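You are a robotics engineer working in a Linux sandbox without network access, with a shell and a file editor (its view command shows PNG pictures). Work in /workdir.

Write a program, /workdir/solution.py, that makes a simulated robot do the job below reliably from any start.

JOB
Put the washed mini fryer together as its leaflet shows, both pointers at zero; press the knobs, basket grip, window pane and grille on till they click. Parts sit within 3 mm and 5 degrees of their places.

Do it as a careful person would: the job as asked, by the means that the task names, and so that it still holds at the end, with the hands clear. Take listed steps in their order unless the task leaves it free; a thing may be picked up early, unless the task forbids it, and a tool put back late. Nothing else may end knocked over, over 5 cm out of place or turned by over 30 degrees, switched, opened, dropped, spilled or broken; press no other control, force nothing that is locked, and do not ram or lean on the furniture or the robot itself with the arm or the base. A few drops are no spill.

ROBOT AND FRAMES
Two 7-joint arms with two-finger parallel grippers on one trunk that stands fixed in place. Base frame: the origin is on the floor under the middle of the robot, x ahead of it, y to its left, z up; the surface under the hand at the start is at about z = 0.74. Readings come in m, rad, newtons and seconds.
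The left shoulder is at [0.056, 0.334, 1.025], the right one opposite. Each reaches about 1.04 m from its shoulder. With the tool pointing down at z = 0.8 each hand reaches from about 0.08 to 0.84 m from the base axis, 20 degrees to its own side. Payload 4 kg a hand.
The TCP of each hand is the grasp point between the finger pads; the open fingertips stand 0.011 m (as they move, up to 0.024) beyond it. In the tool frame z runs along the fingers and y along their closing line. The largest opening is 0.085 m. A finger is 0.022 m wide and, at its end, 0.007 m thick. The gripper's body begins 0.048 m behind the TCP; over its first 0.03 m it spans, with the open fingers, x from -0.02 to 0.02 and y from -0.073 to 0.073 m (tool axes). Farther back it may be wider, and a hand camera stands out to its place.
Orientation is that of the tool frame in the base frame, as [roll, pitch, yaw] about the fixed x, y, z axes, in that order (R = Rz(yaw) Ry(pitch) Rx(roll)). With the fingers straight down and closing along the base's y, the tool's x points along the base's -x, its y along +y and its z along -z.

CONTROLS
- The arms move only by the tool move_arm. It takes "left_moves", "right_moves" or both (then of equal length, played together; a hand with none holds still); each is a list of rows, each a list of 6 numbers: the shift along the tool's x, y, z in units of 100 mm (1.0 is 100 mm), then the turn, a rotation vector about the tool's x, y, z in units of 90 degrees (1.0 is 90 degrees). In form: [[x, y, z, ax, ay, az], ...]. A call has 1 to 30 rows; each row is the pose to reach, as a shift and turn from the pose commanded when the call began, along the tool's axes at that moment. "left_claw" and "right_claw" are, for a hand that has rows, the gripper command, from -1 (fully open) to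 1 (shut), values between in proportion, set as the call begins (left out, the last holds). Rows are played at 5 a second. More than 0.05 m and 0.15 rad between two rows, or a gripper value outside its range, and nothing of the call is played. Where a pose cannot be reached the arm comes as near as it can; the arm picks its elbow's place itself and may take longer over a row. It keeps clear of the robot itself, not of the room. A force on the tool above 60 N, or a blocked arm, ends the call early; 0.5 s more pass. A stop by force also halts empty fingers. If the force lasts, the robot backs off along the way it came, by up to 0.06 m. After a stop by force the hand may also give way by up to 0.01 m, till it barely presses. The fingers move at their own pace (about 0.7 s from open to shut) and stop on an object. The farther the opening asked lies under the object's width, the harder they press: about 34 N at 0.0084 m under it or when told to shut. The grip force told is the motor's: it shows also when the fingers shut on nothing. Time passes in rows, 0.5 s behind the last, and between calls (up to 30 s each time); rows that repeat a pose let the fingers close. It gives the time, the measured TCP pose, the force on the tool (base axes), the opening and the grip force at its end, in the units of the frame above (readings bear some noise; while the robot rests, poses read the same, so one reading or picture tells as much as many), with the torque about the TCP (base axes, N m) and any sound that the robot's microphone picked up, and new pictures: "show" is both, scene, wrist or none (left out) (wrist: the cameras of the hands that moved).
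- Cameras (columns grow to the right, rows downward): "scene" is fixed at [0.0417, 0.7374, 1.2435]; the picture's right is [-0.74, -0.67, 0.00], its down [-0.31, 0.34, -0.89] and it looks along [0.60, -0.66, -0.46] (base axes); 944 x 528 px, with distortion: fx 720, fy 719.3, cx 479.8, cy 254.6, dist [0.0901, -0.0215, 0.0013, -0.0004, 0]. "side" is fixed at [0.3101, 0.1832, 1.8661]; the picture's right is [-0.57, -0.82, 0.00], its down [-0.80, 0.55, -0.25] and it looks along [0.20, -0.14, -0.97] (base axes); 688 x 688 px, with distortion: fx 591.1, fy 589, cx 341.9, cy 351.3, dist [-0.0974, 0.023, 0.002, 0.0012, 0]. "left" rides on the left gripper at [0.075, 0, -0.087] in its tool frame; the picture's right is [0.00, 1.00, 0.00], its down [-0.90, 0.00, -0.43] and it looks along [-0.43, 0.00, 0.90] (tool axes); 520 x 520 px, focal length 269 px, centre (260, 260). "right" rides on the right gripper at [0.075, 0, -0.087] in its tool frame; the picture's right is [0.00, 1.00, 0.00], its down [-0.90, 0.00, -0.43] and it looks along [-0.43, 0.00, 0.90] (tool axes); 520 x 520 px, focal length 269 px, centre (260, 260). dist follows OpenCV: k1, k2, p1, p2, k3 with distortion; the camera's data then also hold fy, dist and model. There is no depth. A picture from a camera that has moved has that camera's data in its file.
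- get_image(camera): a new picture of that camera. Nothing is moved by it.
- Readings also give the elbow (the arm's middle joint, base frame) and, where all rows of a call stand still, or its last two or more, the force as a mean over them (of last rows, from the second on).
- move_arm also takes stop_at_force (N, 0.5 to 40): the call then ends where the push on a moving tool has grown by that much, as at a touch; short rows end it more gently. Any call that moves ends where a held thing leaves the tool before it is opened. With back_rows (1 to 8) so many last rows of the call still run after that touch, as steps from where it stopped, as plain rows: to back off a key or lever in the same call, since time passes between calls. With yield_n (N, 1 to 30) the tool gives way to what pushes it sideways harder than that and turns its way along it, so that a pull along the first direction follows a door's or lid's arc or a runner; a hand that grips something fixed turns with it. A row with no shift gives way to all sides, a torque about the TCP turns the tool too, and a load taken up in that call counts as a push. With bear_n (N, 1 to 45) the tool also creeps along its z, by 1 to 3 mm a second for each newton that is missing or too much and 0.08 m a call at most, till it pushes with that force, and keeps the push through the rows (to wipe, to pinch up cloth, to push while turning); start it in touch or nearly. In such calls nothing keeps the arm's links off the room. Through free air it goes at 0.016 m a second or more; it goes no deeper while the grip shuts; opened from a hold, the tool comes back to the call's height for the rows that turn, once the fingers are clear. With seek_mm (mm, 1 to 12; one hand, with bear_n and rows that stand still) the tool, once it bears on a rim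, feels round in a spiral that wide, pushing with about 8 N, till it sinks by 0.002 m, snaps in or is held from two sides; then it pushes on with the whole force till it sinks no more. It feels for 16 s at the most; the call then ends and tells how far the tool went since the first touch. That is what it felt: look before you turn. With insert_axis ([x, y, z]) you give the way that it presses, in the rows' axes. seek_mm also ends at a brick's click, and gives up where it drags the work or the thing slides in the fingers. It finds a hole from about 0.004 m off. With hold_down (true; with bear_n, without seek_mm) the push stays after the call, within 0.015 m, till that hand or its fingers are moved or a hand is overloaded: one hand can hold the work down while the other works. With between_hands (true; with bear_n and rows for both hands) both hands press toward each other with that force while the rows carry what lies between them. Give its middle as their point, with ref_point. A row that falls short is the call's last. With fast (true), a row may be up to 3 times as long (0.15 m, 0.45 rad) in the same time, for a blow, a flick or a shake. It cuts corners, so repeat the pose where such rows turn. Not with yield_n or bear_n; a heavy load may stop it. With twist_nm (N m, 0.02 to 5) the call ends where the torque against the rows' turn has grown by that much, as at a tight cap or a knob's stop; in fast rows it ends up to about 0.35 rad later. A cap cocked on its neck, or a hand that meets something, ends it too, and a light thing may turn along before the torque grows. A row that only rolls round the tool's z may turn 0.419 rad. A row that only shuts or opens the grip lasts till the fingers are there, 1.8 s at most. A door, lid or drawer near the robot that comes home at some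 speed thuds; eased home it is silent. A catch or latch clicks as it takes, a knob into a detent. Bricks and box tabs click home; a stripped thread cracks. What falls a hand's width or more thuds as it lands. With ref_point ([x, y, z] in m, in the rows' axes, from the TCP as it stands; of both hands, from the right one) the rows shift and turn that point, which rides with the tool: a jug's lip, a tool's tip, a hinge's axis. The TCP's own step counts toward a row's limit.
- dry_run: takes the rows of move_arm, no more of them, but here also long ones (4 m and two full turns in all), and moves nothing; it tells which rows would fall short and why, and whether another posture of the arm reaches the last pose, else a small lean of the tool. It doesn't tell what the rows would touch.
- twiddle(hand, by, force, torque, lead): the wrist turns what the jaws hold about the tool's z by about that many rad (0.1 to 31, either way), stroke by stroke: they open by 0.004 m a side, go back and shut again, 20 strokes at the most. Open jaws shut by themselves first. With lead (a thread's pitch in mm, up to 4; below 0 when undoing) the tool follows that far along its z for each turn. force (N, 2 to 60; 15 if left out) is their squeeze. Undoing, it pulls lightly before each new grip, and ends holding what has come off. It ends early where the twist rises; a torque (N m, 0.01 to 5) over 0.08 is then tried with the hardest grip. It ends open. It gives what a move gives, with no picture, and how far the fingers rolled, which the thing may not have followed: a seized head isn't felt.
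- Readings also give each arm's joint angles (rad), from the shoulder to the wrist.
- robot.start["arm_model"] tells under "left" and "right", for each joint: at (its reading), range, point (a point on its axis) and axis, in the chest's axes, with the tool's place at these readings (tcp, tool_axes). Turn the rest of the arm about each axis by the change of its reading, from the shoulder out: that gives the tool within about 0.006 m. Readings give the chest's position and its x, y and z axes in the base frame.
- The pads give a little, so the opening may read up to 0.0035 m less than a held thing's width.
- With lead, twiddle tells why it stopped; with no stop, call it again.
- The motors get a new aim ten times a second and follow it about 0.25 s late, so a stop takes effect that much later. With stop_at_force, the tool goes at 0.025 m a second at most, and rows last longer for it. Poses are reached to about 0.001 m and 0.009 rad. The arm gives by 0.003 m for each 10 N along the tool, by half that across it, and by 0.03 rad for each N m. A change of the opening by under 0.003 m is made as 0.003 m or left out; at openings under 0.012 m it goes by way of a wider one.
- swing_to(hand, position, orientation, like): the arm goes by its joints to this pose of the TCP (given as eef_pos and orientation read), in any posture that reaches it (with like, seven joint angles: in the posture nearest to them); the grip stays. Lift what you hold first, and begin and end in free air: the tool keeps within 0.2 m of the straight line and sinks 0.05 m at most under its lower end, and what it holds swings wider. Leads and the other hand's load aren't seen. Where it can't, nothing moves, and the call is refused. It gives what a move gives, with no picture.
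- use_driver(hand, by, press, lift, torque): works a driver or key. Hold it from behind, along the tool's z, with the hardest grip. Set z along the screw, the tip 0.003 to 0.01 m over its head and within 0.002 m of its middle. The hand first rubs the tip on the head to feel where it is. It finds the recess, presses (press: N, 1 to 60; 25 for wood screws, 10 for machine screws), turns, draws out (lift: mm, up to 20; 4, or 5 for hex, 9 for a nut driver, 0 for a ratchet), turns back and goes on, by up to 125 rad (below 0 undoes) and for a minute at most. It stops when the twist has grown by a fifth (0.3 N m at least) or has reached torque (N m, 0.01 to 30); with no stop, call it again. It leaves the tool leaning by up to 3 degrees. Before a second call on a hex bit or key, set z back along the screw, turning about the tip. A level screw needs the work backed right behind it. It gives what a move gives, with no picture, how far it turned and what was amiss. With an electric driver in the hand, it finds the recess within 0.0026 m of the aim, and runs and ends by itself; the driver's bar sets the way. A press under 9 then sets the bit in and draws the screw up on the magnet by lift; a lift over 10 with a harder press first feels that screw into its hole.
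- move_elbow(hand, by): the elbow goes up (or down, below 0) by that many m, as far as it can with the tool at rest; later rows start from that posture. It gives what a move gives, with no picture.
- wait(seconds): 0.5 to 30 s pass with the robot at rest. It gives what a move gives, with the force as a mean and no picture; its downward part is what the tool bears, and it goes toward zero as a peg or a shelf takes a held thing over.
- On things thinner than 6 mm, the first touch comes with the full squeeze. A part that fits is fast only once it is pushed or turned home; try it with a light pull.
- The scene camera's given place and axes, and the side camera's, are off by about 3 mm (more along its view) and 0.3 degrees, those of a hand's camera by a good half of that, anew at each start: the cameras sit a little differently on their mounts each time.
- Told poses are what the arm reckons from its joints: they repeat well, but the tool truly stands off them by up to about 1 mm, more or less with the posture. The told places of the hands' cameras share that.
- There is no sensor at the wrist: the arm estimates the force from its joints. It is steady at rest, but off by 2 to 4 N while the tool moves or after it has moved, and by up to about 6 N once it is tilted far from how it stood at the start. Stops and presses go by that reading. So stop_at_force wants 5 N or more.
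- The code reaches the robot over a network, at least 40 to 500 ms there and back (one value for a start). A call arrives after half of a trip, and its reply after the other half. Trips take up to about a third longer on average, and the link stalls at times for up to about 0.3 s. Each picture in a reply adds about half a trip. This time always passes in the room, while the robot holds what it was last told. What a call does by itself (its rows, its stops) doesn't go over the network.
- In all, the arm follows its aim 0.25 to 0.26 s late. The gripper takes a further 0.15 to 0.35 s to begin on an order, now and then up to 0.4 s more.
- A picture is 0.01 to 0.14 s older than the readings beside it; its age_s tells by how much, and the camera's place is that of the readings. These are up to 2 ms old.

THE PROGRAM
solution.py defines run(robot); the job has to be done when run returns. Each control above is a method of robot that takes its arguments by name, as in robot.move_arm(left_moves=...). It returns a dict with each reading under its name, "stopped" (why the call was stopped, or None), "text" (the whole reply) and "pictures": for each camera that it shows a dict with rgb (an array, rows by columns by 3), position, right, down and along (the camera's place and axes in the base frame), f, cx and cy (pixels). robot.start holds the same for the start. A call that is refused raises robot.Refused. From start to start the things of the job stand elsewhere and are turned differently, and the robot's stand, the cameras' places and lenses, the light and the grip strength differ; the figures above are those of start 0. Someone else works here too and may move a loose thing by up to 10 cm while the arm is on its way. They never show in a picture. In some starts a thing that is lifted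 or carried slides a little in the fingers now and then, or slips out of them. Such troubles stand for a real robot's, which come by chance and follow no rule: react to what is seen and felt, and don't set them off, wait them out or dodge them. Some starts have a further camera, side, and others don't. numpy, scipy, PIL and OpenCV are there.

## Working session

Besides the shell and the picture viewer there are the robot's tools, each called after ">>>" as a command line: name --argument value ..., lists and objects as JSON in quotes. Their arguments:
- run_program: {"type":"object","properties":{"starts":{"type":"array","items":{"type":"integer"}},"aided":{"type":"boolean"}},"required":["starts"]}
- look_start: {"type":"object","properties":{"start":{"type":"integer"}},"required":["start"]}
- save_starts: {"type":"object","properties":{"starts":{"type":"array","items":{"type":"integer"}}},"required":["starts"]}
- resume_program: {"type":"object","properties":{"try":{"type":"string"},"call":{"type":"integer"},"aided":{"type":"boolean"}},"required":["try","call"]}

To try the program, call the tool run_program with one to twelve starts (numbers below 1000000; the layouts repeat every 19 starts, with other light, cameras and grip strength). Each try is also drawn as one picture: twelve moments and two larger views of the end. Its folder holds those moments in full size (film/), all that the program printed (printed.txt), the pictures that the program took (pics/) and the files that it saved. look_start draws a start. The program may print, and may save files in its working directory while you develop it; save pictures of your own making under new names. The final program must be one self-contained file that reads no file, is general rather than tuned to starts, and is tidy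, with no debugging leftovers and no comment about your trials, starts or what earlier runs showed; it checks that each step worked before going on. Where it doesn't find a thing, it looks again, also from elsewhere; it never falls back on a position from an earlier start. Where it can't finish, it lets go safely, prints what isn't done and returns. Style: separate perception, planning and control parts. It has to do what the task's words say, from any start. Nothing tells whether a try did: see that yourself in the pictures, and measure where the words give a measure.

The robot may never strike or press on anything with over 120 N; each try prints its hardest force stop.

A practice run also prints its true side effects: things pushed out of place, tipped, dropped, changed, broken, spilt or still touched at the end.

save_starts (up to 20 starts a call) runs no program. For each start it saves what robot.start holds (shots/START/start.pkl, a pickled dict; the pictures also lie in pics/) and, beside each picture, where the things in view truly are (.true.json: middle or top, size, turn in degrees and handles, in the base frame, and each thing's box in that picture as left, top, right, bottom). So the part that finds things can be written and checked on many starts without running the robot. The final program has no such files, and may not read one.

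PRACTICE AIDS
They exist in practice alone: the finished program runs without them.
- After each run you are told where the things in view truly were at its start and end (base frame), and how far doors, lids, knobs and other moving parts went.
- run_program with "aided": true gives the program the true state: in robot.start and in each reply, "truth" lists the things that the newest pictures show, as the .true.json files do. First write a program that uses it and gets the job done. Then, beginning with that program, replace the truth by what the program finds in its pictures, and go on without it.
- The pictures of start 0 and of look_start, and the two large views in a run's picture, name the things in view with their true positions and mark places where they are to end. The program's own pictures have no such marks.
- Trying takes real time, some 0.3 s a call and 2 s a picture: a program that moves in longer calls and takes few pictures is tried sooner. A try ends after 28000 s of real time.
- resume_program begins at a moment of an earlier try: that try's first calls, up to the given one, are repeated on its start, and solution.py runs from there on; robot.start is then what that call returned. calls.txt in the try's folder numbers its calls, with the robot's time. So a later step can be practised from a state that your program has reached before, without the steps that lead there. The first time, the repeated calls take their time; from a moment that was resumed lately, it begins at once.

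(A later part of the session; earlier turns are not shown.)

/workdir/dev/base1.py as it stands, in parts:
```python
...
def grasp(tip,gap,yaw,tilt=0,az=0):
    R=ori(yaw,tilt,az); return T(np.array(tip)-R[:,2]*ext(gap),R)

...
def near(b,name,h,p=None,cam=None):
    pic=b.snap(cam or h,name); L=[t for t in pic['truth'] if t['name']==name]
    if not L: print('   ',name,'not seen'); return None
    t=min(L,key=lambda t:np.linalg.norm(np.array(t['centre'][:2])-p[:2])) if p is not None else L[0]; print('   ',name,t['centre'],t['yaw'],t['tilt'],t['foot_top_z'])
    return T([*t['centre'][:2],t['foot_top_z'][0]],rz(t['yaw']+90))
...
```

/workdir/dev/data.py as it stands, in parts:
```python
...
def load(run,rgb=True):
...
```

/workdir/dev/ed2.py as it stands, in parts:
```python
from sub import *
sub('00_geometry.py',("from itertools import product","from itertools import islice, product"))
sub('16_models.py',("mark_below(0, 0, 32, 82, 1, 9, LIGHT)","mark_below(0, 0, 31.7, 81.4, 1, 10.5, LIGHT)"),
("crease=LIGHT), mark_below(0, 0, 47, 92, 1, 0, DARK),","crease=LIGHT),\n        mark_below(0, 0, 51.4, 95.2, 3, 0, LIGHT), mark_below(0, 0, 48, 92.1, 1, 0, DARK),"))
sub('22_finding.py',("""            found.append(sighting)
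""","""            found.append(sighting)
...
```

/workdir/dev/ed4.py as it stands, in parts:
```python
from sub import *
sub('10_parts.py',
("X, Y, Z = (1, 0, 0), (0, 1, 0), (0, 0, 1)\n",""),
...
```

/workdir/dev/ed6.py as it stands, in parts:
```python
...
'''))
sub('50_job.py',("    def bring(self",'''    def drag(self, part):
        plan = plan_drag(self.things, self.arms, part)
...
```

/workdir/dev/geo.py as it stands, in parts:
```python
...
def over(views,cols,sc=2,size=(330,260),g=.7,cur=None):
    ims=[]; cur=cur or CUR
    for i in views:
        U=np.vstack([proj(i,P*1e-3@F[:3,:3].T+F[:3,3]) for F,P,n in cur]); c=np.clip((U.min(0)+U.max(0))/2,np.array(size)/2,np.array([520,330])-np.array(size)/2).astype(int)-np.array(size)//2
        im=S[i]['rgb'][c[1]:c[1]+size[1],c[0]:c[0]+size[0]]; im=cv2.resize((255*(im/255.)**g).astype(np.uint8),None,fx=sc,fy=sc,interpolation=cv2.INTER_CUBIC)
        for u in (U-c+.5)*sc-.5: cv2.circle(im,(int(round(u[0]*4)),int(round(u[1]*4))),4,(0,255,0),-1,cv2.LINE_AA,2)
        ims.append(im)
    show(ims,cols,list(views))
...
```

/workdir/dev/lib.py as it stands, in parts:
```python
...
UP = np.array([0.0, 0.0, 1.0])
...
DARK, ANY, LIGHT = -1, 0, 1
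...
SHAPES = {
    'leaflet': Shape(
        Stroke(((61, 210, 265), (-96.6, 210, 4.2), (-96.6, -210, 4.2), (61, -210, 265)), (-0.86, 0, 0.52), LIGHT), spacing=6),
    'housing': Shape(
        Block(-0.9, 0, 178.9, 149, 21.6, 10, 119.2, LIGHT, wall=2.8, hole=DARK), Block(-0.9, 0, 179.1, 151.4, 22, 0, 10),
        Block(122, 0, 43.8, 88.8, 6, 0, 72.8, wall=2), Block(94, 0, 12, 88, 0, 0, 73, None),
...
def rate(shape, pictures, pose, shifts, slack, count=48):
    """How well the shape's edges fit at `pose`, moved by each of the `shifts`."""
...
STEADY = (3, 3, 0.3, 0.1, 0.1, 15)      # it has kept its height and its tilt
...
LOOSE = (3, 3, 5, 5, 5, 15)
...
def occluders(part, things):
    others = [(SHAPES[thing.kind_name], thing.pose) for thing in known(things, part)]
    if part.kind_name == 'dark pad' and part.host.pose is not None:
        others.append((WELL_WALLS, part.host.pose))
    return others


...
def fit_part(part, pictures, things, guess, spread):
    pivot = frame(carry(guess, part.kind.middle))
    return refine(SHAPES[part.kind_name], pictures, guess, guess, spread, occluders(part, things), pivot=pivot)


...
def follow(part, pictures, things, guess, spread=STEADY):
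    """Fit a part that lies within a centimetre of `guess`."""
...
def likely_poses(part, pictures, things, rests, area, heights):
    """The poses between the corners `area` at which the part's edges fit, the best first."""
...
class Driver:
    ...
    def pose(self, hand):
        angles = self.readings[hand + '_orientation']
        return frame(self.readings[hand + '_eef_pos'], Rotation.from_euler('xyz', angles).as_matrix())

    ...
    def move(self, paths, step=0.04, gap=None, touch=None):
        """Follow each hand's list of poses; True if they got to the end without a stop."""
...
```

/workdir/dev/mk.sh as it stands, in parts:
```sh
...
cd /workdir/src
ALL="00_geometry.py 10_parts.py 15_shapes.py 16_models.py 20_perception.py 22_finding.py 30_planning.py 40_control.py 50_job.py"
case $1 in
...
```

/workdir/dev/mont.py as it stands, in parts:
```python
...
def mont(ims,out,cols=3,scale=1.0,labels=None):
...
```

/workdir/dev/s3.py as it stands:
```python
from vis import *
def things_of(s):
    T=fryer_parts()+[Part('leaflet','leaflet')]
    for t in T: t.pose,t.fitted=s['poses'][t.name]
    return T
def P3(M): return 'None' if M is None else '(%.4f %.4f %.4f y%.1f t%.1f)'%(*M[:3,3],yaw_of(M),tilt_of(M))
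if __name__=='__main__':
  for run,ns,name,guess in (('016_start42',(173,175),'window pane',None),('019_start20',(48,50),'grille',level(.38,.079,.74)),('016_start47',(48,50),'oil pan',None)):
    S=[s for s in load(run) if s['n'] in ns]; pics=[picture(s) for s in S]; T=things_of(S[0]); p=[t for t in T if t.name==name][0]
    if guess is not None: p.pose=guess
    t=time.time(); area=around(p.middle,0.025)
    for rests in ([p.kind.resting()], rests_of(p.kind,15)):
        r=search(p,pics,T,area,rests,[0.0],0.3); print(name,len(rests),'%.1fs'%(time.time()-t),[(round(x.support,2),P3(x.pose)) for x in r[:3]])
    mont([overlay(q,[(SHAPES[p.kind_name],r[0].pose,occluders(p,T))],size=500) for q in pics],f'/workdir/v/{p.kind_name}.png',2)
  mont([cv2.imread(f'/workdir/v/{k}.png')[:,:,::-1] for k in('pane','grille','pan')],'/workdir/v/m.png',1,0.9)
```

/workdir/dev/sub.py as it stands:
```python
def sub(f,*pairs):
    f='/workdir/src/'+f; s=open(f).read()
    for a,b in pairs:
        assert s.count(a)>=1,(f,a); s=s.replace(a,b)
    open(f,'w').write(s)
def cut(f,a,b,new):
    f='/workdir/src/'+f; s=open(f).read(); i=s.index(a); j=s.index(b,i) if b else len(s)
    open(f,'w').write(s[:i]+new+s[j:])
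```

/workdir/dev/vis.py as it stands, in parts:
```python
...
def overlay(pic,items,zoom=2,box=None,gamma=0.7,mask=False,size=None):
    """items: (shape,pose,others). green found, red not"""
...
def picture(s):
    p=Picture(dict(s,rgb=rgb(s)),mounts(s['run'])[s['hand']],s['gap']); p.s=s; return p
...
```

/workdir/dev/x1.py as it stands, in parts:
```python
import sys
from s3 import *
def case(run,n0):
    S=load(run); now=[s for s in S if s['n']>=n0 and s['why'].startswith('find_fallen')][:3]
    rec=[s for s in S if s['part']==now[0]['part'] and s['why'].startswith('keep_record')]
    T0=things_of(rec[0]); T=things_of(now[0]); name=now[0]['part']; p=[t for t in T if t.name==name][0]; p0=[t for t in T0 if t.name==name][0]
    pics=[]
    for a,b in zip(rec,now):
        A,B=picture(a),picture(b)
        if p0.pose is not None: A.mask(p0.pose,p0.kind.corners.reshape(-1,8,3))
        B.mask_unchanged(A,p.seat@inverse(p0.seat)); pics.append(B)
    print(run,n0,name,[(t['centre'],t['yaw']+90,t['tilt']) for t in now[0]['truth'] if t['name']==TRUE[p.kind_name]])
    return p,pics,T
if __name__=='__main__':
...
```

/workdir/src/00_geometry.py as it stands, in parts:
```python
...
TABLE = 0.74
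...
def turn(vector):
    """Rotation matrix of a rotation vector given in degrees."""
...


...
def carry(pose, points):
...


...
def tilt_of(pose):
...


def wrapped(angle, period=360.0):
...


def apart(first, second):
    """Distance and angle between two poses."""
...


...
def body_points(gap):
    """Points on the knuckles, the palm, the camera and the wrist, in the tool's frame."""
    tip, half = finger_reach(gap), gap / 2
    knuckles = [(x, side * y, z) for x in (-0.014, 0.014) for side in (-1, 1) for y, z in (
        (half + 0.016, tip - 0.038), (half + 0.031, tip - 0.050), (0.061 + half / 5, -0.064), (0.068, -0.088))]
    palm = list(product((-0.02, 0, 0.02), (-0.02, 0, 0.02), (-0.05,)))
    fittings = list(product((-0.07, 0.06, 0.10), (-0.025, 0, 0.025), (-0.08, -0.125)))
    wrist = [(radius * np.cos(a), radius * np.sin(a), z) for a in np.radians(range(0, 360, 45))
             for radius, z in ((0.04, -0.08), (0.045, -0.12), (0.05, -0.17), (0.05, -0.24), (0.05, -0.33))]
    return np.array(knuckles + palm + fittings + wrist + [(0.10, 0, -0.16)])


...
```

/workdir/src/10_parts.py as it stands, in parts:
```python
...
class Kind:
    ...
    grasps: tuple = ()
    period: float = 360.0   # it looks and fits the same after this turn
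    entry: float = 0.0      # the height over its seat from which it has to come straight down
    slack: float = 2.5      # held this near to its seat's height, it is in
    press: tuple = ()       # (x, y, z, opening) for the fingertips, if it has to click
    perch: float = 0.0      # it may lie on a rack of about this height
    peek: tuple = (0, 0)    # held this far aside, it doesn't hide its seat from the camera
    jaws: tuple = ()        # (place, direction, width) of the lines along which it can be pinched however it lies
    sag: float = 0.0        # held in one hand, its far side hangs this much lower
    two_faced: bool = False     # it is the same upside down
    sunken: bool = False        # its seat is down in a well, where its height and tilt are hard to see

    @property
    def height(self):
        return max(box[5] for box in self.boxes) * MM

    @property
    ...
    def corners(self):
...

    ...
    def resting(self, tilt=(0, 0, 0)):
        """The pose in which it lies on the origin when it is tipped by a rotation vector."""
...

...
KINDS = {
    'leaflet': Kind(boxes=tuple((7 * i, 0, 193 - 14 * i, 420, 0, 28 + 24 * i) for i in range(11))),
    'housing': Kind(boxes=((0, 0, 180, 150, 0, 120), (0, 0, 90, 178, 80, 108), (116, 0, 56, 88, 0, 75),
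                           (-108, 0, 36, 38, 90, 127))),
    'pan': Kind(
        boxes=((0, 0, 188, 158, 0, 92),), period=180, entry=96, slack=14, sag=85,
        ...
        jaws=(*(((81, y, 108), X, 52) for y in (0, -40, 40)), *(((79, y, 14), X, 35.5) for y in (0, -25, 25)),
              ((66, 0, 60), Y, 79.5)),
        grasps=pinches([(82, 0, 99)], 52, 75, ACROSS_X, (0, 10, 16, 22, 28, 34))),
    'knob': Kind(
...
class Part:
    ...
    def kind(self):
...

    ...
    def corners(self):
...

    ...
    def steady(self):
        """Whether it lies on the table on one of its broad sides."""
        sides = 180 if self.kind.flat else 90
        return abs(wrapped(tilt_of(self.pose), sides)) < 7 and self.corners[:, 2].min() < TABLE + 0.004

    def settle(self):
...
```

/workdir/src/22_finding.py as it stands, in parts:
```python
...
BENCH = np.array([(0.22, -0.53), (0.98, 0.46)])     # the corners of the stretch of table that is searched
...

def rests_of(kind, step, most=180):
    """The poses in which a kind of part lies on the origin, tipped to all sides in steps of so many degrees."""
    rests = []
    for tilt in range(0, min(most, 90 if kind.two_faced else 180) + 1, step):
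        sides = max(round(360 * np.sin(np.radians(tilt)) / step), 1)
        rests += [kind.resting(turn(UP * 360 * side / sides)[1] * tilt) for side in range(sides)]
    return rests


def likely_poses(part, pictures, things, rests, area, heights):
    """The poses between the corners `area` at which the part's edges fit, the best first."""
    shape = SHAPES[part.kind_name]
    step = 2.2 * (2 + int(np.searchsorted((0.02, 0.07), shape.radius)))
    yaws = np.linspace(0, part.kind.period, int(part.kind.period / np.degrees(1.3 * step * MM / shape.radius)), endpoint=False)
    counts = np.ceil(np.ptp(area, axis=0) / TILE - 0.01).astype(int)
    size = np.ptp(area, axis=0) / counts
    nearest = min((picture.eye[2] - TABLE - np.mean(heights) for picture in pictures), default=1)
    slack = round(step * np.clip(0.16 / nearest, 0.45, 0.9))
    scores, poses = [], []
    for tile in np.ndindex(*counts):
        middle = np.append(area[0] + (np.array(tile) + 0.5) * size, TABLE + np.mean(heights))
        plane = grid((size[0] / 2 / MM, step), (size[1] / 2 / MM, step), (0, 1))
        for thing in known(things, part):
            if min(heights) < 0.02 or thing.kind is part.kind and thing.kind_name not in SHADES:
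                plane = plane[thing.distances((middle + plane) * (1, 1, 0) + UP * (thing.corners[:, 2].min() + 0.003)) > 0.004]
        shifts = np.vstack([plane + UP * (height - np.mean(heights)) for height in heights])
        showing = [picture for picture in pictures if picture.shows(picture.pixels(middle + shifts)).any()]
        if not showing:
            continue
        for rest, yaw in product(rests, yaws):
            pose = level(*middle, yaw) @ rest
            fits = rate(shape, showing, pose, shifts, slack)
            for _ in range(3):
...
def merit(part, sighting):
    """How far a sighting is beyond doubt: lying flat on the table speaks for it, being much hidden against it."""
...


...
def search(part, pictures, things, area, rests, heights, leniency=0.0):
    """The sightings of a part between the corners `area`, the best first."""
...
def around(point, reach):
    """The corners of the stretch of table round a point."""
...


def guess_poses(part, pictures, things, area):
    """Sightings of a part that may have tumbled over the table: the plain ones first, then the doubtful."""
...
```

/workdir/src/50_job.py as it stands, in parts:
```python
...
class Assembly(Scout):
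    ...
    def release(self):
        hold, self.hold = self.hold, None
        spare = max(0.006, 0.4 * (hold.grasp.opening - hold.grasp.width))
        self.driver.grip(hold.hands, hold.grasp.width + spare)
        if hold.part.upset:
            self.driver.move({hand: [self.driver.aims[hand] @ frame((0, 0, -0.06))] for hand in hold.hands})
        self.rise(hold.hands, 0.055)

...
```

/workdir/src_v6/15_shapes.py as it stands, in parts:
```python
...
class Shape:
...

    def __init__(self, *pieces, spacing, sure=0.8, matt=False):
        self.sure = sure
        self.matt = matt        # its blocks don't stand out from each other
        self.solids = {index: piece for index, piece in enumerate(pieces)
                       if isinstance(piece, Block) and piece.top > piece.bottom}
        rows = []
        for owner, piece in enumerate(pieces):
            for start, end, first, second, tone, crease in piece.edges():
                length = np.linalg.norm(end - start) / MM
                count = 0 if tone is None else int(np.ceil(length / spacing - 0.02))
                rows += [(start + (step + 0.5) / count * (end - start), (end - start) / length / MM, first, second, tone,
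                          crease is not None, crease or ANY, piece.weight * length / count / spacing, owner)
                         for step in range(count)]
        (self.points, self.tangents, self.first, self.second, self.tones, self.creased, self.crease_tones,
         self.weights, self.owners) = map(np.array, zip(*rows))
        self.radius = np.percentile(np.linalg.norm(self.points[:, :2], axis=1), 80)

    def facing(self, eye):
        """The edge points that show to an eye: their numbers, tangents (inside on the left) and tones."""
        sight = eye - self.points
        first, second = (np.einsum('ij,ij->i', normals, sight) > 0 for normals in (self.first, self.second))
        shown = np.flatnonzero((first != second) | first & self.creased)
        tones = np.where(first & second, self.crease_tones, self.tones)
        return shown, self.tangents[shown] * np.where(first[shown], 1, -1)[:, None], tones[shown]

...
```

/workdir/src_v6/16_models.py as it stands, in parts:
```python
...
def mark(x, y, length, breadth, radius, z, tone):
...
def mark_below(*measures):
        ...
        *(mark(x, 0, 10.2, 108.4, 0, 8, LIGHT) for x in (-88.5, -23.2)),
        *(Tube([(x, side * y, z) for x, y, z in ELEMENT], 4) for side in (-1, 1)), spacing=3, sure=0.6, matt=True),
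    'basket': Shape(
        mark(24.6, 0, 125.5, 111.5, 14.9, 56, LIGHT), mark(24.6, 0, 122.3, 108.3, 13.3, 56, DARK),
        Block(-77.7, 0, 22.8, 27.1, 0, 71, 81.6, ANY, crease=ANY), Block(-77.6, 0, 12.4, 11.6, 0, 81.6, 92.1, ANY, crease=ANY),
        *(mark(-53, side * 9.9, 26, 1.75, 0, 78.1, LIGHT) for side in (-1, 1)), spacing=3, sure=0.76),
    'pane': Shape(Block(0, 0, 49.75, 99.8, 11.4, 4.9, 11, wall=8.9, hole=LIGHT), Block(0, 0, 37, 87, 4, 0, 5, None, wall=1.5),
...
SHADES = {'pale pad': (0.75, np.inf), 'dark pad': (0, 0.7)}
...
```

View /workdir/v/heat_t.png

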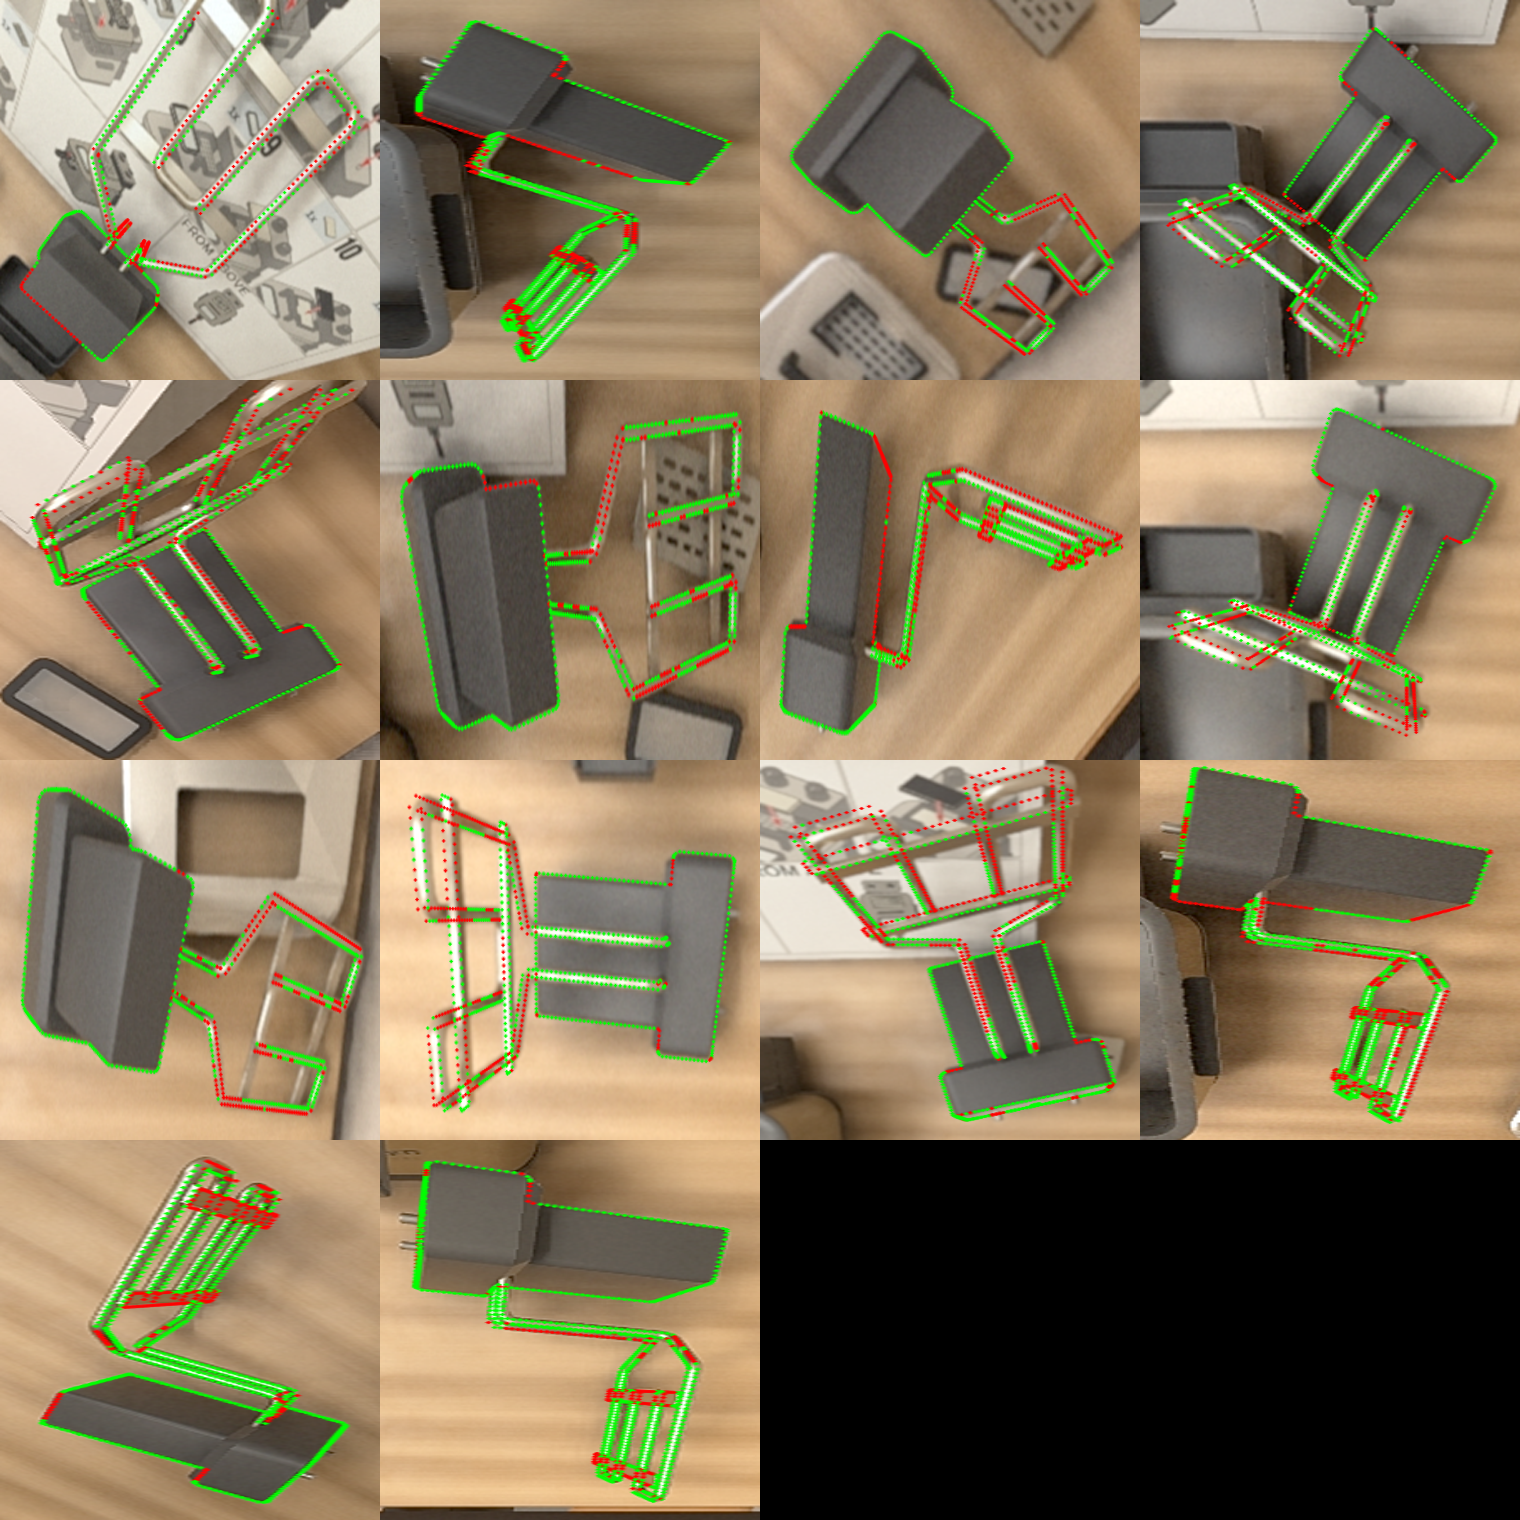

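```bash
cd /workdir/runs; sed -n '/NOTE DROP heating/,$p' 025_start112/log.txt | grep -v 'PIC\|look_at\|follow\|SEARCH\|travel<park\|park<' | cut -c1-190 | sed -n '1,22p'; echo ...; sed -n '/NOTE DROP heating/,$p' 025_start112/log.txt | grep  'NOTE\|TAKE\|SETBACK\|HEARD' | cut -c1-160 | tail -28; echo; sed -n '/NOTE DROP basket/,$p' 025_start115/log.txt | grep 'NOTE\|TAKE\|SETBACK\|HEARD\|FELL\|MEASURE' | cut -c1-160 | head -12
```

```text
NOTE DROP heating unit frac 0.56 (0.6370 -0.1366 0.8816 y-0.5 t0.4)
73 162 grip<convey<insert  r [0.7182, -0.1467, 1.0049] n1 F[-0.6, 0.3, -0.2] g66.4/0 E-0.33/0.02  
74 163 convey<insert<bring   
75 164 convey<insert<bring  r [0.7186, -0.1472, 1.0446] n4 F[-0.1, -1.8, -1.1] g66.4/0 E-0.32/0.01  
76 166 grip<convey<insert  r [0.7186, -0.1472, 1.0446] n1 F[-0.1, -1.9, -1.1] g0.0/26 E-0.32/0.01  
  SETBACK the heating unit is not in the fingers
81 177 travel<find_fallen<locate  l [0.6055, 0.0705, 1.0509] n11 F[0.2, -0.6, 0.3] g85.3/0 E0.22/0.01  
84 183 travel<find_fallen<locate  r [0.604, -0.0493, 1.0513] n11 F[-1.3, -0.3, 0.1] g85.3/0 E-0.17/0.03  
86 185 travel<find_fallen<locate  r [0.6051, -0.1698, 1.0518] n6 F[-1.4, 1.2, 0.1] g85.3/0 E-0.22/0.04  
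  FELL [ 0.79  -0.135  0.795] [(np.float64(0.52), np.float64(0.7), '(0.6663 -0.1396 0.8479 y-85.8 t89.5)')]
  MEASURE heating unit (0.6675 -0.1404 0.8478 y-74.0 t89.3) 
  NOTE fallen heating unit (0.6675 -0.1404 0.8478 y-74.0 t89.3) cpu129
  SEATED False [ 36.5 -90.7  68.1] a91.4
  NOTE righting (('right',), '(0.3746 0.0694 0.7557 y-60.0 t9.3)') cpu131
  TAKE ('right',) spin 158 lean [-0. -1.] w 80 (0.6675 -0.1404 0.8478 y-74.0 t89.3) -> (0.3746 0.0694 0.7557 y-60.0 t9.3)
90 221 travel<take<bring  r [0.7071, -0.1659, 1.0187] n7 F[-0.3, -0.1, 0.4] g85.3/0 E-0.24/0.02  
92 223 shift<take<bring  r [0.7242, -0.1615, 0.9782] n4 F[-0.3, -1.1, -0.1] g85.3/0 E-0.23/0.02  
93 230 lower<take<bring {'stop_at_force': 7} r [0.7244, -0.1637, 0.8602] n30 F[-1.2, 0.7, 1.8] g85.3/0 E-0.20/0.04  
94 231 lower<take<bring {'stop_at_force': 7} r [0.7249, -0.1628, 0.8561] n19 F[-0.8, -0.4, 3.0] g85.3/0 E-0.20/0.04 STOP  4 (right hand): touch; the commanded pose now lies on the row's line
95 232 lower<take<bring {'stop_at_force': 7} r [0.7246, -0.1636, 0.8559] n18 F[-2.1, 1.0, 2.5] g85.3/0 E-0.20/0.04 STOP  3 (right hand): touch; the commanded pose now lies on the row's line,
  SETBACK the fingers met something above the heating unit
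96 234 rise<recover<persist  r [0.7248, -0.1639, 0.8954] n4 F[0.0, 0.5, 0.2] g85.3/0 E-0.21/0.03  
...
  SETBACK the fingers met something above the heating unit
  NOTE fallen heating unit None cpu479
  NOTE found heating unit (0.6673 -0.1404 0.8483 y-43.0 t89.2)
  NOTE righting (('right',), '(0.3746 0.0693 0.7556 y-60.0 t9.2)') cpu533
  TAKE ('right',) spin 158 lean [-0. -0.] w 80 (0.6673 -0.1404 0.8483 y-43.0 t89.2) -> (0.3746 0.0693 0.7556 y-60.0 t9.2)
  SETBACK the fingers met something above the heating unit
  NOTE found heating unit (0.6671 -0.1406 0.8482 y-46.3 t89.2)
  NOTE righting (('right',), '(0.3746 0.0693 0.7555 y-60.0 t9.2)') cpu591
  TAKE ('right',) spin 158 lean [-0. -0.] w 80 (0.6671 -0.1406 0.8482 y-46.3 t89.2) -> (0.3746 0.0693 0.7555 y-60.0 t9.2)
182 594 travel<park<travel  r [0.4227, -0.2348, 0.9702] n14 F[-0.6, 0.8, 0.9] g85.3/0 E-0.21/0.07  HEARD thud
  NOTE found heating unit None
  NOTE fallen heating unit (0.4346 -0.4430 0.8076 y73.2 t144.2) cpu907
  NOTE righting (('right',), '(0.4852 0.1485 0.7665 y150.0 t14.2)') cpu912
  TAKE ('right',) spin -107 lean [-14. -48.] w 80 (0.4346 -0.4430 0.8076 y73.2 t144.2) -> (0.4852 0.1485 0.7665 y150.0 t14.2)
  NOTE found heating unit None
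  NOTE fallen heating unit None cpu1387
  SETBACK the heating unit is not to be seen
  NOTE found heating unit (0.3955 0.0125 0.8396 y-95.5 t86.8)
  NOTE righting (('right',), '(0.3809 -0.0616 0.7430 y120.0 t1.8)') cpu1613
  TAKE ('right',) spin 86 lean [ 3. 40.] w 80 (0.3955 0.0125 0.8396 y-95.5 t86.8) -> (0.3809 -0.0616 0.7430 y120.0 t1.8)
  NOTE found heating unit (0.3389 -0.0872 0.8410 y87.6 t88.0)
  NOTE righting (('right',), '(0.3817 -0.0229 0.7451 y120.0 t3.0)') cpu1830
  TAKE ('right',) spin -100 lean [ -7. -39.] w 80 (0.3389 -0.0872 0.8410 y87.6 t88.0) -> (0.3817 -0.0229 0.7451 y120.0 t3.0)
  NOTE found heating unit (0.4097 -0.0785 0.8426 y110.6 t85.8)
  NOTE righting (('right',), '(0.3803 -0.0206 0.7413 y120.0 t0.8)') cpu2042
  TAKE ('right',) spin 117 lean [ 14. -26.] w 80 (0.4097 -0.0785 0.8426 y110.6 t85.8) -> (0.3803 -0.0206 0.7413 y120.0 t0.8)
  NOTE found heating unit (0.3841 -0.0308 0.7846 y119.4 t28.5)
  TAKE ('left',) spin -155 lean [ -1. -32.] w 52 (0.3841 -0.0308 0.7846 y119.4 t28.5) -> (0.5000 0.1400 0.7400 y0.0 t0.0)

NOTE DROP basket frac 0.87 (0.5599 0.0100 0.8916 y-0.3 t0.1)
  SETBACK the basket is not in the fingers
  FELL [ 0.62  -0.025  0.885] [(np.float64(0.79), np.float64(1.0), '(0.6110 0.0033 0.8770 y90.4 t149.4)')]
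  NOTE fallen basket (0.6110 0.0033 0.8770 y90.4 t149.4) cpu1582
  NOTE righting None cpu1583
  SETBACK there is no way to the basket
  FELL [ 0.62  -0.025  0.885] [(np.float64(0.79), np.float64(1.0), '(0.5701 -0.0531 0.9194 y176.1 t162.3)')]
  NOTE fallen basket (0.5701 -0.0531 0.9194 y176.1 t162.3) cpu1661
  NOTE righting None cpu1661
  SETBACK there is no way to the basket
  FELL [ 0.62  -0.025  0.875] [(np.float64(0.8), np.float64(1.0), '(0.6110 0.0239 0.9265 y73.7 t148.4)')]
  NOTE fallen basket (0.6110 0.0239 0.9265 y73.7 t148.4) cpu1745
```

```bash
cd /workdir/dev; cat > y4.py <<'EOF'
from s3 import *
ims=[]
for run,ns in (('025_start112',(92,93,94,168,179,180,181,186)),('025_start115',range(492,506))):
    for s in [s for s in load(run) if s['n'] in ns][:4]:
        im=cv2.resize((255*(rgb(s)/255)**.65).astype(np.uint8),(380,380),interpolation=cv2.INTER_AREA); cv2.putText(im,f'{run} {s["n"]} {s["why"][:14]}',(4,14),0,.5,(255,255,0)); ims.append(im)
mont(ims,'/workdir/v/m.png',4)
EOF
python y4.py && echo ok
```

```text
ok
```

View /workdir/v/m.png

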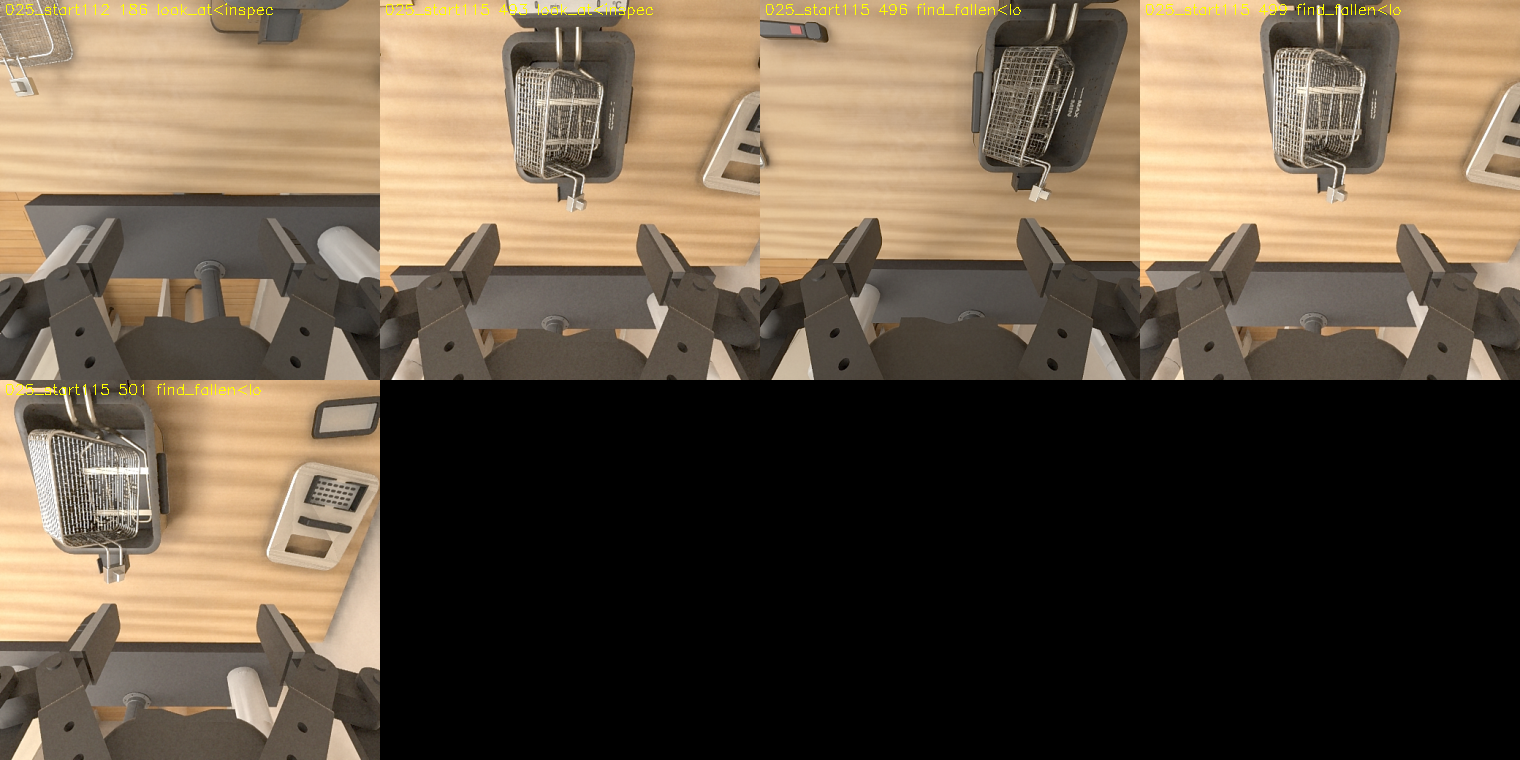

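```bash
cd /workdir; cp -r src src_v7; cd dev; python - <<'EOF'
from sub import *
sub('10_parts.py',
("    sag: float = 0.0        # held","    tumbles: tuple = ()     # the rotation vectors by which it comes to lie askew if it falls over\n    sag: float = 0.0        # held"),
("((66, 0, 60), Y, 79.5)),\n","((66, 0, 46), Y, 79.5)),\n        tumbles=((0, 83.4, 0), (0, -146, 0), (78.5, 12, 0), (-78.5, 12, 0)),\n"),
('''        """Whether it lies on the table on one of its broad sides."""
        sides = 180 if self.kind.flat else 90
        return abs(wrapped(tilt_of(self.pose), sides)) < 7 and self.corners[:, 2].min() < TABLE + 0.004
''','''        """Whether it lies on the table on one of its broad sides, or as it does when it has fallen over."""
        square = abs(wrapped(tilt_of(self.pose), 180 if self.kind.flat else 90)) < 7
        tumbled = any(self.pose[2, :3] @ turn(tilt)[2] > 0.995 for tilt in self.kind.tumbles)
        return (square or tumbled) and self.corners[:, 2].min() < TABLE + 0.004
'''))
sub('00_geometry.py',("product((-0.07, 0.06, 0.10), (-0.025, 0, 0.025)","product((-0.07, -0.056, 0.06, 0.10), (-0.025, 0, 0.025)"))
sub('22_finding.py',('''def rests_of(kind, step, most=180):
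    """The poses in which a kind of part lies on the origin, tipped to all sides in steps of so many degrees."""
    rests = []
    for tilt in range(0, min(most, 90 if kind.two_faced else 180) + 1, step):''','''def rests_of(kind, step):
    """The poses in which a kind of part lies on the origin, tipped to all sides in steps of so many degrees."""
    rests = [kind.resting(tilt) for tilt in kind.tumbles]
    for tilt in range(0, 91 if kind.two_faced else 181, step):'''))
sub('16_models.py',("mark(24.6, 0, 122.3, 108.3, 13.3, 56, DARK),\n","mark(24.6, 0, 122.3, 108.3, 13.3, 56, DARK),\n        mark_below(24.6, 0, 125.5, 111.5, 14.9, 55, LIGHT), mark_below(24.6, 0, 122.3, 108.3, 13.3, 55, DARK),\n"))
sub('50_job.py',("        if hold.part.upset:\n            self.driver.move({hand: [self.driver.aims[hand] @","        if hold.part.upset or not hold.grasp.seats:\n            self.driver.move({hand: [self.driver.aims[hand] @"))
EOF
grep -n "rests_of(" ../src/*.py; cat > y5.py <<'EOF'
import sys
from s3 import *
from x1 import case
H=pickle.load(open('heat_true.pkl','rb'))
def err(s,P): return '%.0fmm %.0fdeg'%(np.linalg.norm(carry(s.pose,KINDS['heater'].middle)-carry(P,KINDS['heater'].middle))*1e3,apart(s.pose,P)[1])
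for run,a in list(H)[int(sys.argv[1])::2]:
    S=[s for s in load(run) if s['n']>=a]; near=[s for s in S if 'guesses_nearby' in s['why']][:2]
    if len(near)<2 or near[0]['n']>a+40: print(run,a,'no nearby'); continue
    pics=[picture(s) for s in near]; T=things_of(near[0]); p=[x for x in T if x.name=='heating unit'][0]; p.pose=None
    cam=pics[0].camera; sight=cam[:3,:3]@(0,-0.37,1); last=cam[:3,3]+sight*(TABLE+.03-cam[2,3])/sight[2]
    t=time.time(); r=list(islice(guess_poses(p,pics,T,around(last,0.25)),1))
    print(run,a,'dist %.2f'%np.linalg.norm((last-carry(H[run,a],p.kind.middle))[:2]),[(round(float(x.support),2),round(float(merit(p,x)),2),err(x,H[run,a])) for x in r],'%.0fs'%(time.time()-t),flush=True)
EOF
export OMP_NUM_THREADS=1 OPENBLAS_NUM_THREADS=1; (timeout 560 python y5.py 0 & timeout 560 python y5.py 1; wait)
```

```text
../src/22_finding.py:101:def rests_of(kind, step):
../src/22_finding.py:195:    for rests in ([part.kind.resting()], rests_of(part.kind, 90), rests_of(part.kind, 20)):
../src/22_finding.py:207:                       for rests in ([part.kind.resting()], rests_of(part.kind, 15)))
../src/50_job.py:164:        yield from search(part, pictures, self.things, BENCH, rests_of(part.kind, 90), on_table(part), 0.2)
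020_start51 59 dist 0.06 [(0.4, -0.2, '21mm 40deg')] 96s
020_start48 111 dist 0.21 [(0.41, -0.26, '485mm 140deg')] 99s
023_start103 83 dist 0.10 [(0.59, 0.05, '6mm 1deg')] 19s
020_start55 58 dist 0.27 [(0.45, -0.12, '103mm 100deg')] 90s
025_start110 82 dist 0.39 [(0.54, 0.0, '413mm 99deg')] 101s
025_start112 79 no nearby
025_start112 270 dist 0.22 [(0.76, 0.22, '4mm 1deg')] 19s
025_start108 135 dist 0.23 [] 100s
025_start115 82 dist 0.07 [(0.43, -0.11, '18mm 13deg')] 102s
025_start110 118 dist 0.03 [(0.54, 0.0, '2mm 4deg')] 101s
025_start109 144 dist 0.06 [(0.45, -0.09, '19mm 17deg')] 94s
025_start112 186 dist 0.47 [(0.41, -0.19, '259mm 92deg')] 94s
```

```bash
cd /workdir/dev; cat > y6.py <<'EOF'
import sys
from s3 import *
H=pickle.load(open('heat_true.pkl','rb')); K=KINDS['heater']; sh=SHAPES['heater']
def err(Q,P): return '%.0fmm %.0fdeg'%(np.linalg.norm(carry(Q,K.middle)-carry(P,K.middle))*1e3,apart(Q,P)[1])
ims=[]
for run,a in (('020_start51',59),('025_start115',82),('025_start109',144),('025_start108',135)):
    S=[s for s in load(run) if s['n']>=a]; near=[s for s in S if 'guesses_nearby' in s['why']][:2]
    pics=[picture(s) for s in near]; T=things_of(near[0]); p=[x for x in T if x.name=='heating unit'][0]; p.pose=None; P=H[run,a]
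    cam=pics[0].camera; sight=cam[:3,:3]@(0,-0.37,1); last=cam[:3,3]+sight*(TABLE+.03-cam[2,3])/sight[2]
    s=fit_part(p,pics,T,P,LOOSE); print(run,'radius',sh.radius,'true: sup %.2f seen %.2f'%(s.support,s.seen),'rate',rate(sh,pics,s.pose,np.zeros((1,3)),4),[round(float(fit_part(p,[q],T,s.pose,STEADY).support),2) for q in pics],'rest mid z',[round(float(carry(r,K.middle)[2]),4) for r in rests_of(K,90)[:4]],carry(P,K.middle)[2]-TABLE)
    for i,Q in enumerate(islice(likely_poses(p,pics,T,rests_of(K,90),around(last,.25),[0.0]),16)):
        if np.linalg.norm(carry(Q,K.middle)-carry(P,K.middle))<.04 or i<3:
            f=follow(p,pics,T,Q,LOOSE); f2=fit_part(p,pics,T,fit_part(p,pics,T,f.pose,LOOSE).pose,LOOSE)
            print('  ',i,err(Q,P),'rate %.2f'%rate(sh,pics,Q,np.zeros((1,3)),4)[0],'->',err(f.pose,P),'%.2f'%f.support,'->',err(f2.pose,P),'%.2f'%f2.support)
    ims+=[cv2.resize(overlay(q,[(sh,s.pose,occluders(p,T))],size=380),(380,380)) for q in pics]
mont(ims,'/workdir/v/m.png',4)
EOF
python y6.py
```

```text
020_start51 radius 0.10365483999043111 true: sup 0.59 seen 1.00 rate [0.335625] [0.59, 0.59] rest mid z [0.1047, 0.0182, 0.0667, 0.0667] 0.06461405676105048
   0 150mm 159deg rate 0.15 -> 148mm 159deg 0.35 -> 147mm 160deg 0.38
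   1 15mm 14deg rate 0.46 -> 17mm 15deg 0.39 -> 18mm 15deg 0.39
   2 91mm 168deg rate 0.14 -> 92mm 166deg 0.25 -> 93mm 162deg 0.32
   4 30mm 101deg rate 0.22 -> 25mm 100deg 0.27 -> 28mm 101deg 0.30
025_start115 radius 0.10365483999043111 true: sup 0.57 seen 0.96 rate [0.28333333] [0.57, 0.62] rest mid z [0.1047, 0.0182, 0.0667, 0.0667] 0.06511576610756664
   0 327mm 75deg rate 0.36 -> 333mm 74deg 0.39 -> 332mm 74deg 0.34
   1 310mm 75deg rate 0.23 -> 310mm 75deg 0.24 -> 310mm 75deg 0.26
   2 16mm 14deg rate 0.47 -> 19mm 15deg 0.40 -> 18mm 14deg 0.41
   5 32mm 101deg rate 0.26 -> 29mm 102deg 0.35 -> 30mm 102deg 0.38
025_start109 radius 0.10365483999043111 true: sup 0.65 seen 1.00 rate [0.39833333] [0.64, 0.67] rest mid z [0.1047, 0.0182, 0.0667, 0.0667] 0.0636668784456974
   0 12mm 14deg rate 0.48 -> 15mm 15deg 0.41 -> 18mm 15deg 0.44
   1 151mm 173deg rate 0.14 -> 151mm 173deg 0.33 -> 151mm 173deg 0.34
   2 134mm 169deg rate 0.12 -> 133mm 169deg 0.28 -> 134mm 170deg 0.30
   5 17mm 19deg rate 0.35 -> 15mm 20deg 0.33 -> 16mm 20deg 0.35
   10 28mm 101deg rate 0.29 -> 23mm 98deg 0.33 -> 25mm 98deg 0.34
025_start108 radius 0.10365483999043111 true: sup 0.76 seen 0.86 rate [0.293125] [0.88, 0.75] rest mid z [0.1047, 0.0182, 0.0667, 0.0667] 0.11502875072412133
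   0 188mm 175deg rate 0.30 -> 186mm 179deg 0.24 -> 188mm 179deg 0.31
   1 194mm 118deg rate 0.24 -> 195mm 118deg 0.18 -> 197mm 117deg 0.22
   2 298mm 105deg rate 0.16 -> 300mm 107deg 0.27 -> 304mm 108deg 0.27
```

```bash
cd /workdir/dev; python - <<'EOF'
from sub import *
sub('15_shapes.py',
("spacing, sure=0.8, matt=False):\n        self.sure = sure\n","spacing, sure=0.8, matt=False, grazing=0.0):\n        self.sure = sure\n"),
("        self.radius = np.percentile(","        self.grazing = np.sin(np.radians(grazing)) * ~self.second.any(axis=1)   # marks don't show at a flatter angle\n        self.radius = np.percentile("),
("        first, second = (np.einsum('ij,ij->i', normals, sight) > 0 for normals in (self.first, self.second))\n",
 "        least = self.grazing * np.linalg.norm(sight, axis=1)\n        first, second = (np.einsum('ij,ij->i', normals, sight) > least for normals in (self.first, self.second))\n"))
sub('16_models.py',("spacing=3, sure=0.6, matt=True),","spacing=3, sure=0.6, matt=True, grazing=25),"))
sub('22_finding.py',("""            if min(heights) < 0.02 or thing.kind is part.kind and thing.kind_name not in SHADES:
""","""            in_the_way = min(heights) < 0.02 and thing.kind.height > part.kind.height / 5
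            if in_the_way or thing.kind is part.kind and thing.kind_name not in SHADES:
"""))
EOF
python y6.py
```

```text
020_start51 radius 0.10365483999043111 true: sup 0.67 seen 1.00 rate [0.624375] [0.73, 0.71] rest mid z [0.1047, 0.0182, 0.0667, 0.0667] 0.06461405676105048
   0 4mm 1deg rate 0.58 -> 2mm 1deg 0.67 -> 2mm 1deg 0.67
   1 179mm 107deg rate 0.30 -> 178mm 109deg 0.19 -> 179mm 107deg 0.20
   2 235mm 167deg rate 0.30 -> 244mm 167deg 0.23 -> 245mm 167deg 0.23
   3 30mm 101deg rate 0.22 -> 25mm 100deg 0.27 -> 28mm 101deg 0.30
   6 18mm 17deg rate 0.31 -> 19mm 14deg 0.41 -> 19mm 12deg 0.45
025_start115 radius 0.10365483999043111 true: sup 0.68 seen 0.95 rate [0.54895833] [0.68, 0.76] rest mid z [0.1047, 0.0182, 0.0667, 0.0667] 0.06511576610756664
   0 12mm 14deg rate 0.34 -> 16mm 14deg 0.46 -> 18mm 14deg 0.47
   1 184mm 176deg rate 0.11 -> 181mm 178deg 0.28 -> 182mm 179deg 0.29
   2 161mm 177deg rate 0.18 -> 160mm 178deg 0.22 -> 159mm 180deg 0.22
   4 32mm 101deg rate 0.26 -> 29mm 102deg 0.35 -> 30mm 102deg 0.38
   14 25mm 14deg rate 0.34 -> 19mm 14deg 0.38 -> 20mm 16deg 0.43
025_start109 radius 0.10365483999043111 true: sup 0.80 seen 1.00 rate [0.77895833] [0.79, 0.82] rest mid z [0.1047, 0.0182, 0.0667, 0.0667] 0.0636668784456974
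   0 12mm 14deg rate 0.65 -> 13mm 15deg 0.44 -> 13mm 15deg 0.45
   1 102mm 179deg rate 0.30 -> 102mm 180deg 0.28 -> 101mm 180deg 0.28
   2 21mm 19deg rate 0.24 -> 15mm 16deg 0.33 -> 15mm 14deg 0.39
   4 17mm 19deg rate 0.27 -> 9mm 18deg 0.32 -> 9mm 17deg 0.39
   9 28mm 101deg rate 0.29 -> 23mm 98deg 0.33 -> 25mm 98deg 0.34
025_start108 radius 0.10365483999043111 true: sup 0.76 seen 0.86 rate [0.33541667] [0.88, 0.75] rest mid z [0.1047, 0.0182, 0.0667, 0.0667] 0.11502875072412133
   0 13mm 1deg rate 0.34 -> 2mm 2deg 0.75 -> 2mm 2deg 0.76
   1 66mm 97deg rate 0.32 -> 66mm 96deg 0.20 -> 68mm 97deg 0.22
   2 194mm 118deg rate 0.24 -> 195mm 118deg 0.18 -> 197mm 117deg 0.22
```

```bash
cd /workdir/dev; python - <<'EOF'
from sub import *
cut('22_finding.py','def rests_of(','def likely_poses','''def rests_of(kind, step):
    """The poses in which a kind of part lies on the origin, tipped to all sides in steps of so many degrees."""
    rests = []
    for tilt in range(0, 91 if kind.two_faced else 181, step):
        sides = max(round(360 * np.sin(np.radians(tilt)) / step), 1)
        rests += [kind.resting(turn(UP * 360 * side / sides)[1] * tilt) for side in range(sides)]
    tumbled = [kind.resting(tilt) for tilt in kind.tumbles]
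    return tumbled + [rest for rest in rests if all(rest[2, :3] @ other[2, :3] < np.cos(np.radians(step / 2)) for other in tumbled)]


''')
EOF
cat > y5.py <<'EOF'
import sys
from s3 import *
from y3 import near_shots
H=pickle.load(open('heat_true.pkl','rb')); K=KINDS['heater']; print([round(tilt_of(r)) for r in rests_of(K,90)])
def err(s,P): return '%.0fmm %.0fdeg'%(np.linalg.norm(carry(s.pose,K.middle)-carry(P,K.middle))*1e3,apart(s.pose,P)[1])
for run,a in list(H)[int(sys.argv[1])::2]:
    S=[s for s in load(run) if s['n']>=a]; near=[s for s in S if 'guesses_nearby' in s['why']][:2]; P=H[run,a]
    if len(near)<2 or near[0]['n']>a+40: print(run,a,'no nearby'); continue
    pics=[picture(s) for s in near]; T=things_of(near[0]); p=[x for x in T if x.name=='heating unit'][0]; p.pose=None
    cam=pics[0].camera; sight=cam[:3,:3]@(0,-0.37,1); last=cam[:3,3]+sight*(TABLE+.03-cam[2,3])/sight[2]
    t=time.time(); d=np.abs((last-carry(P,p.kind.middle))[:2]).max()
    if d<.24: r=list(islice(guess_poses(p,pics,T,around(last,0.25)),1))
    else:
        pics=[picture(s) for s in [s for s in S if 'guesses_anywhere' in s['why']][:12]]; r=search(p,pics,T,BENCH,rests_of(K,90),[0.0],0.2)[:2]
    print(run,a,'dist %.2f'%d,len(pics),[(round(float(x.support),2),round(float(merit(p,x)),2),err(x,P)) for x in r],'%.0fs'%(time.time()-t),flush=True)
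EOF
export OMP_NUM_THREADS=1 OPENBLAS_NUM_THREADS=1; (timeout 560 python y5.py 0 & timeout 560 python y5.py 1; wait)
```

```text
[83, 146, 79, 79, 0, 90]
020_start51 59 dist 0.05 2 [(0.72, 0.18, '2mm 1deg')] 16s
023_start103 83 dist 0.07 2 [(0.66, 0.12, '5mm 1deg')] 12s
[83, 146, 79, 79, 0, 90]
020_start48 111 dist 0.21 2 [] 101s
025_start110 82 dist 0.38 12 [(0.67, 0.13, '414mm 99deg')] 74s
025_start112 79 no nearby
025_start112 270 dist 0.19 2 [(0.76, 0.22, '4mm 1deg')] 16s
025_start115 82 dist 0.06 2 [(0.72, 0.18, '1mm 0deg')] 17s
025_start109 144 dist 0.06 2 [(0.8, 0.26, '0mm 0deg')] 13s
020_start55 58 dist 0.25 12 [(0.66, 0.12, '1mm 0deg')] 76s
025_start108 135 dist 0.19 2 [(0.75, 0.15, '2mm 2deg')] 14s
025_start110 118 dist 0.02 2 [(0.73, 0.19, '3mm 3deg')] 13s
025_start112 186 dist 0.46 12 [(0.7, 0.16, '2mm 1deg'), (0.7, 0.16, '3mm 1deg')] 74s
025_start113 81 dist 0.20 2 [] 98s
025_start115 244 dist 0.06 2 [(0.84, 0.3, '1mm 0deg')] 16s
```

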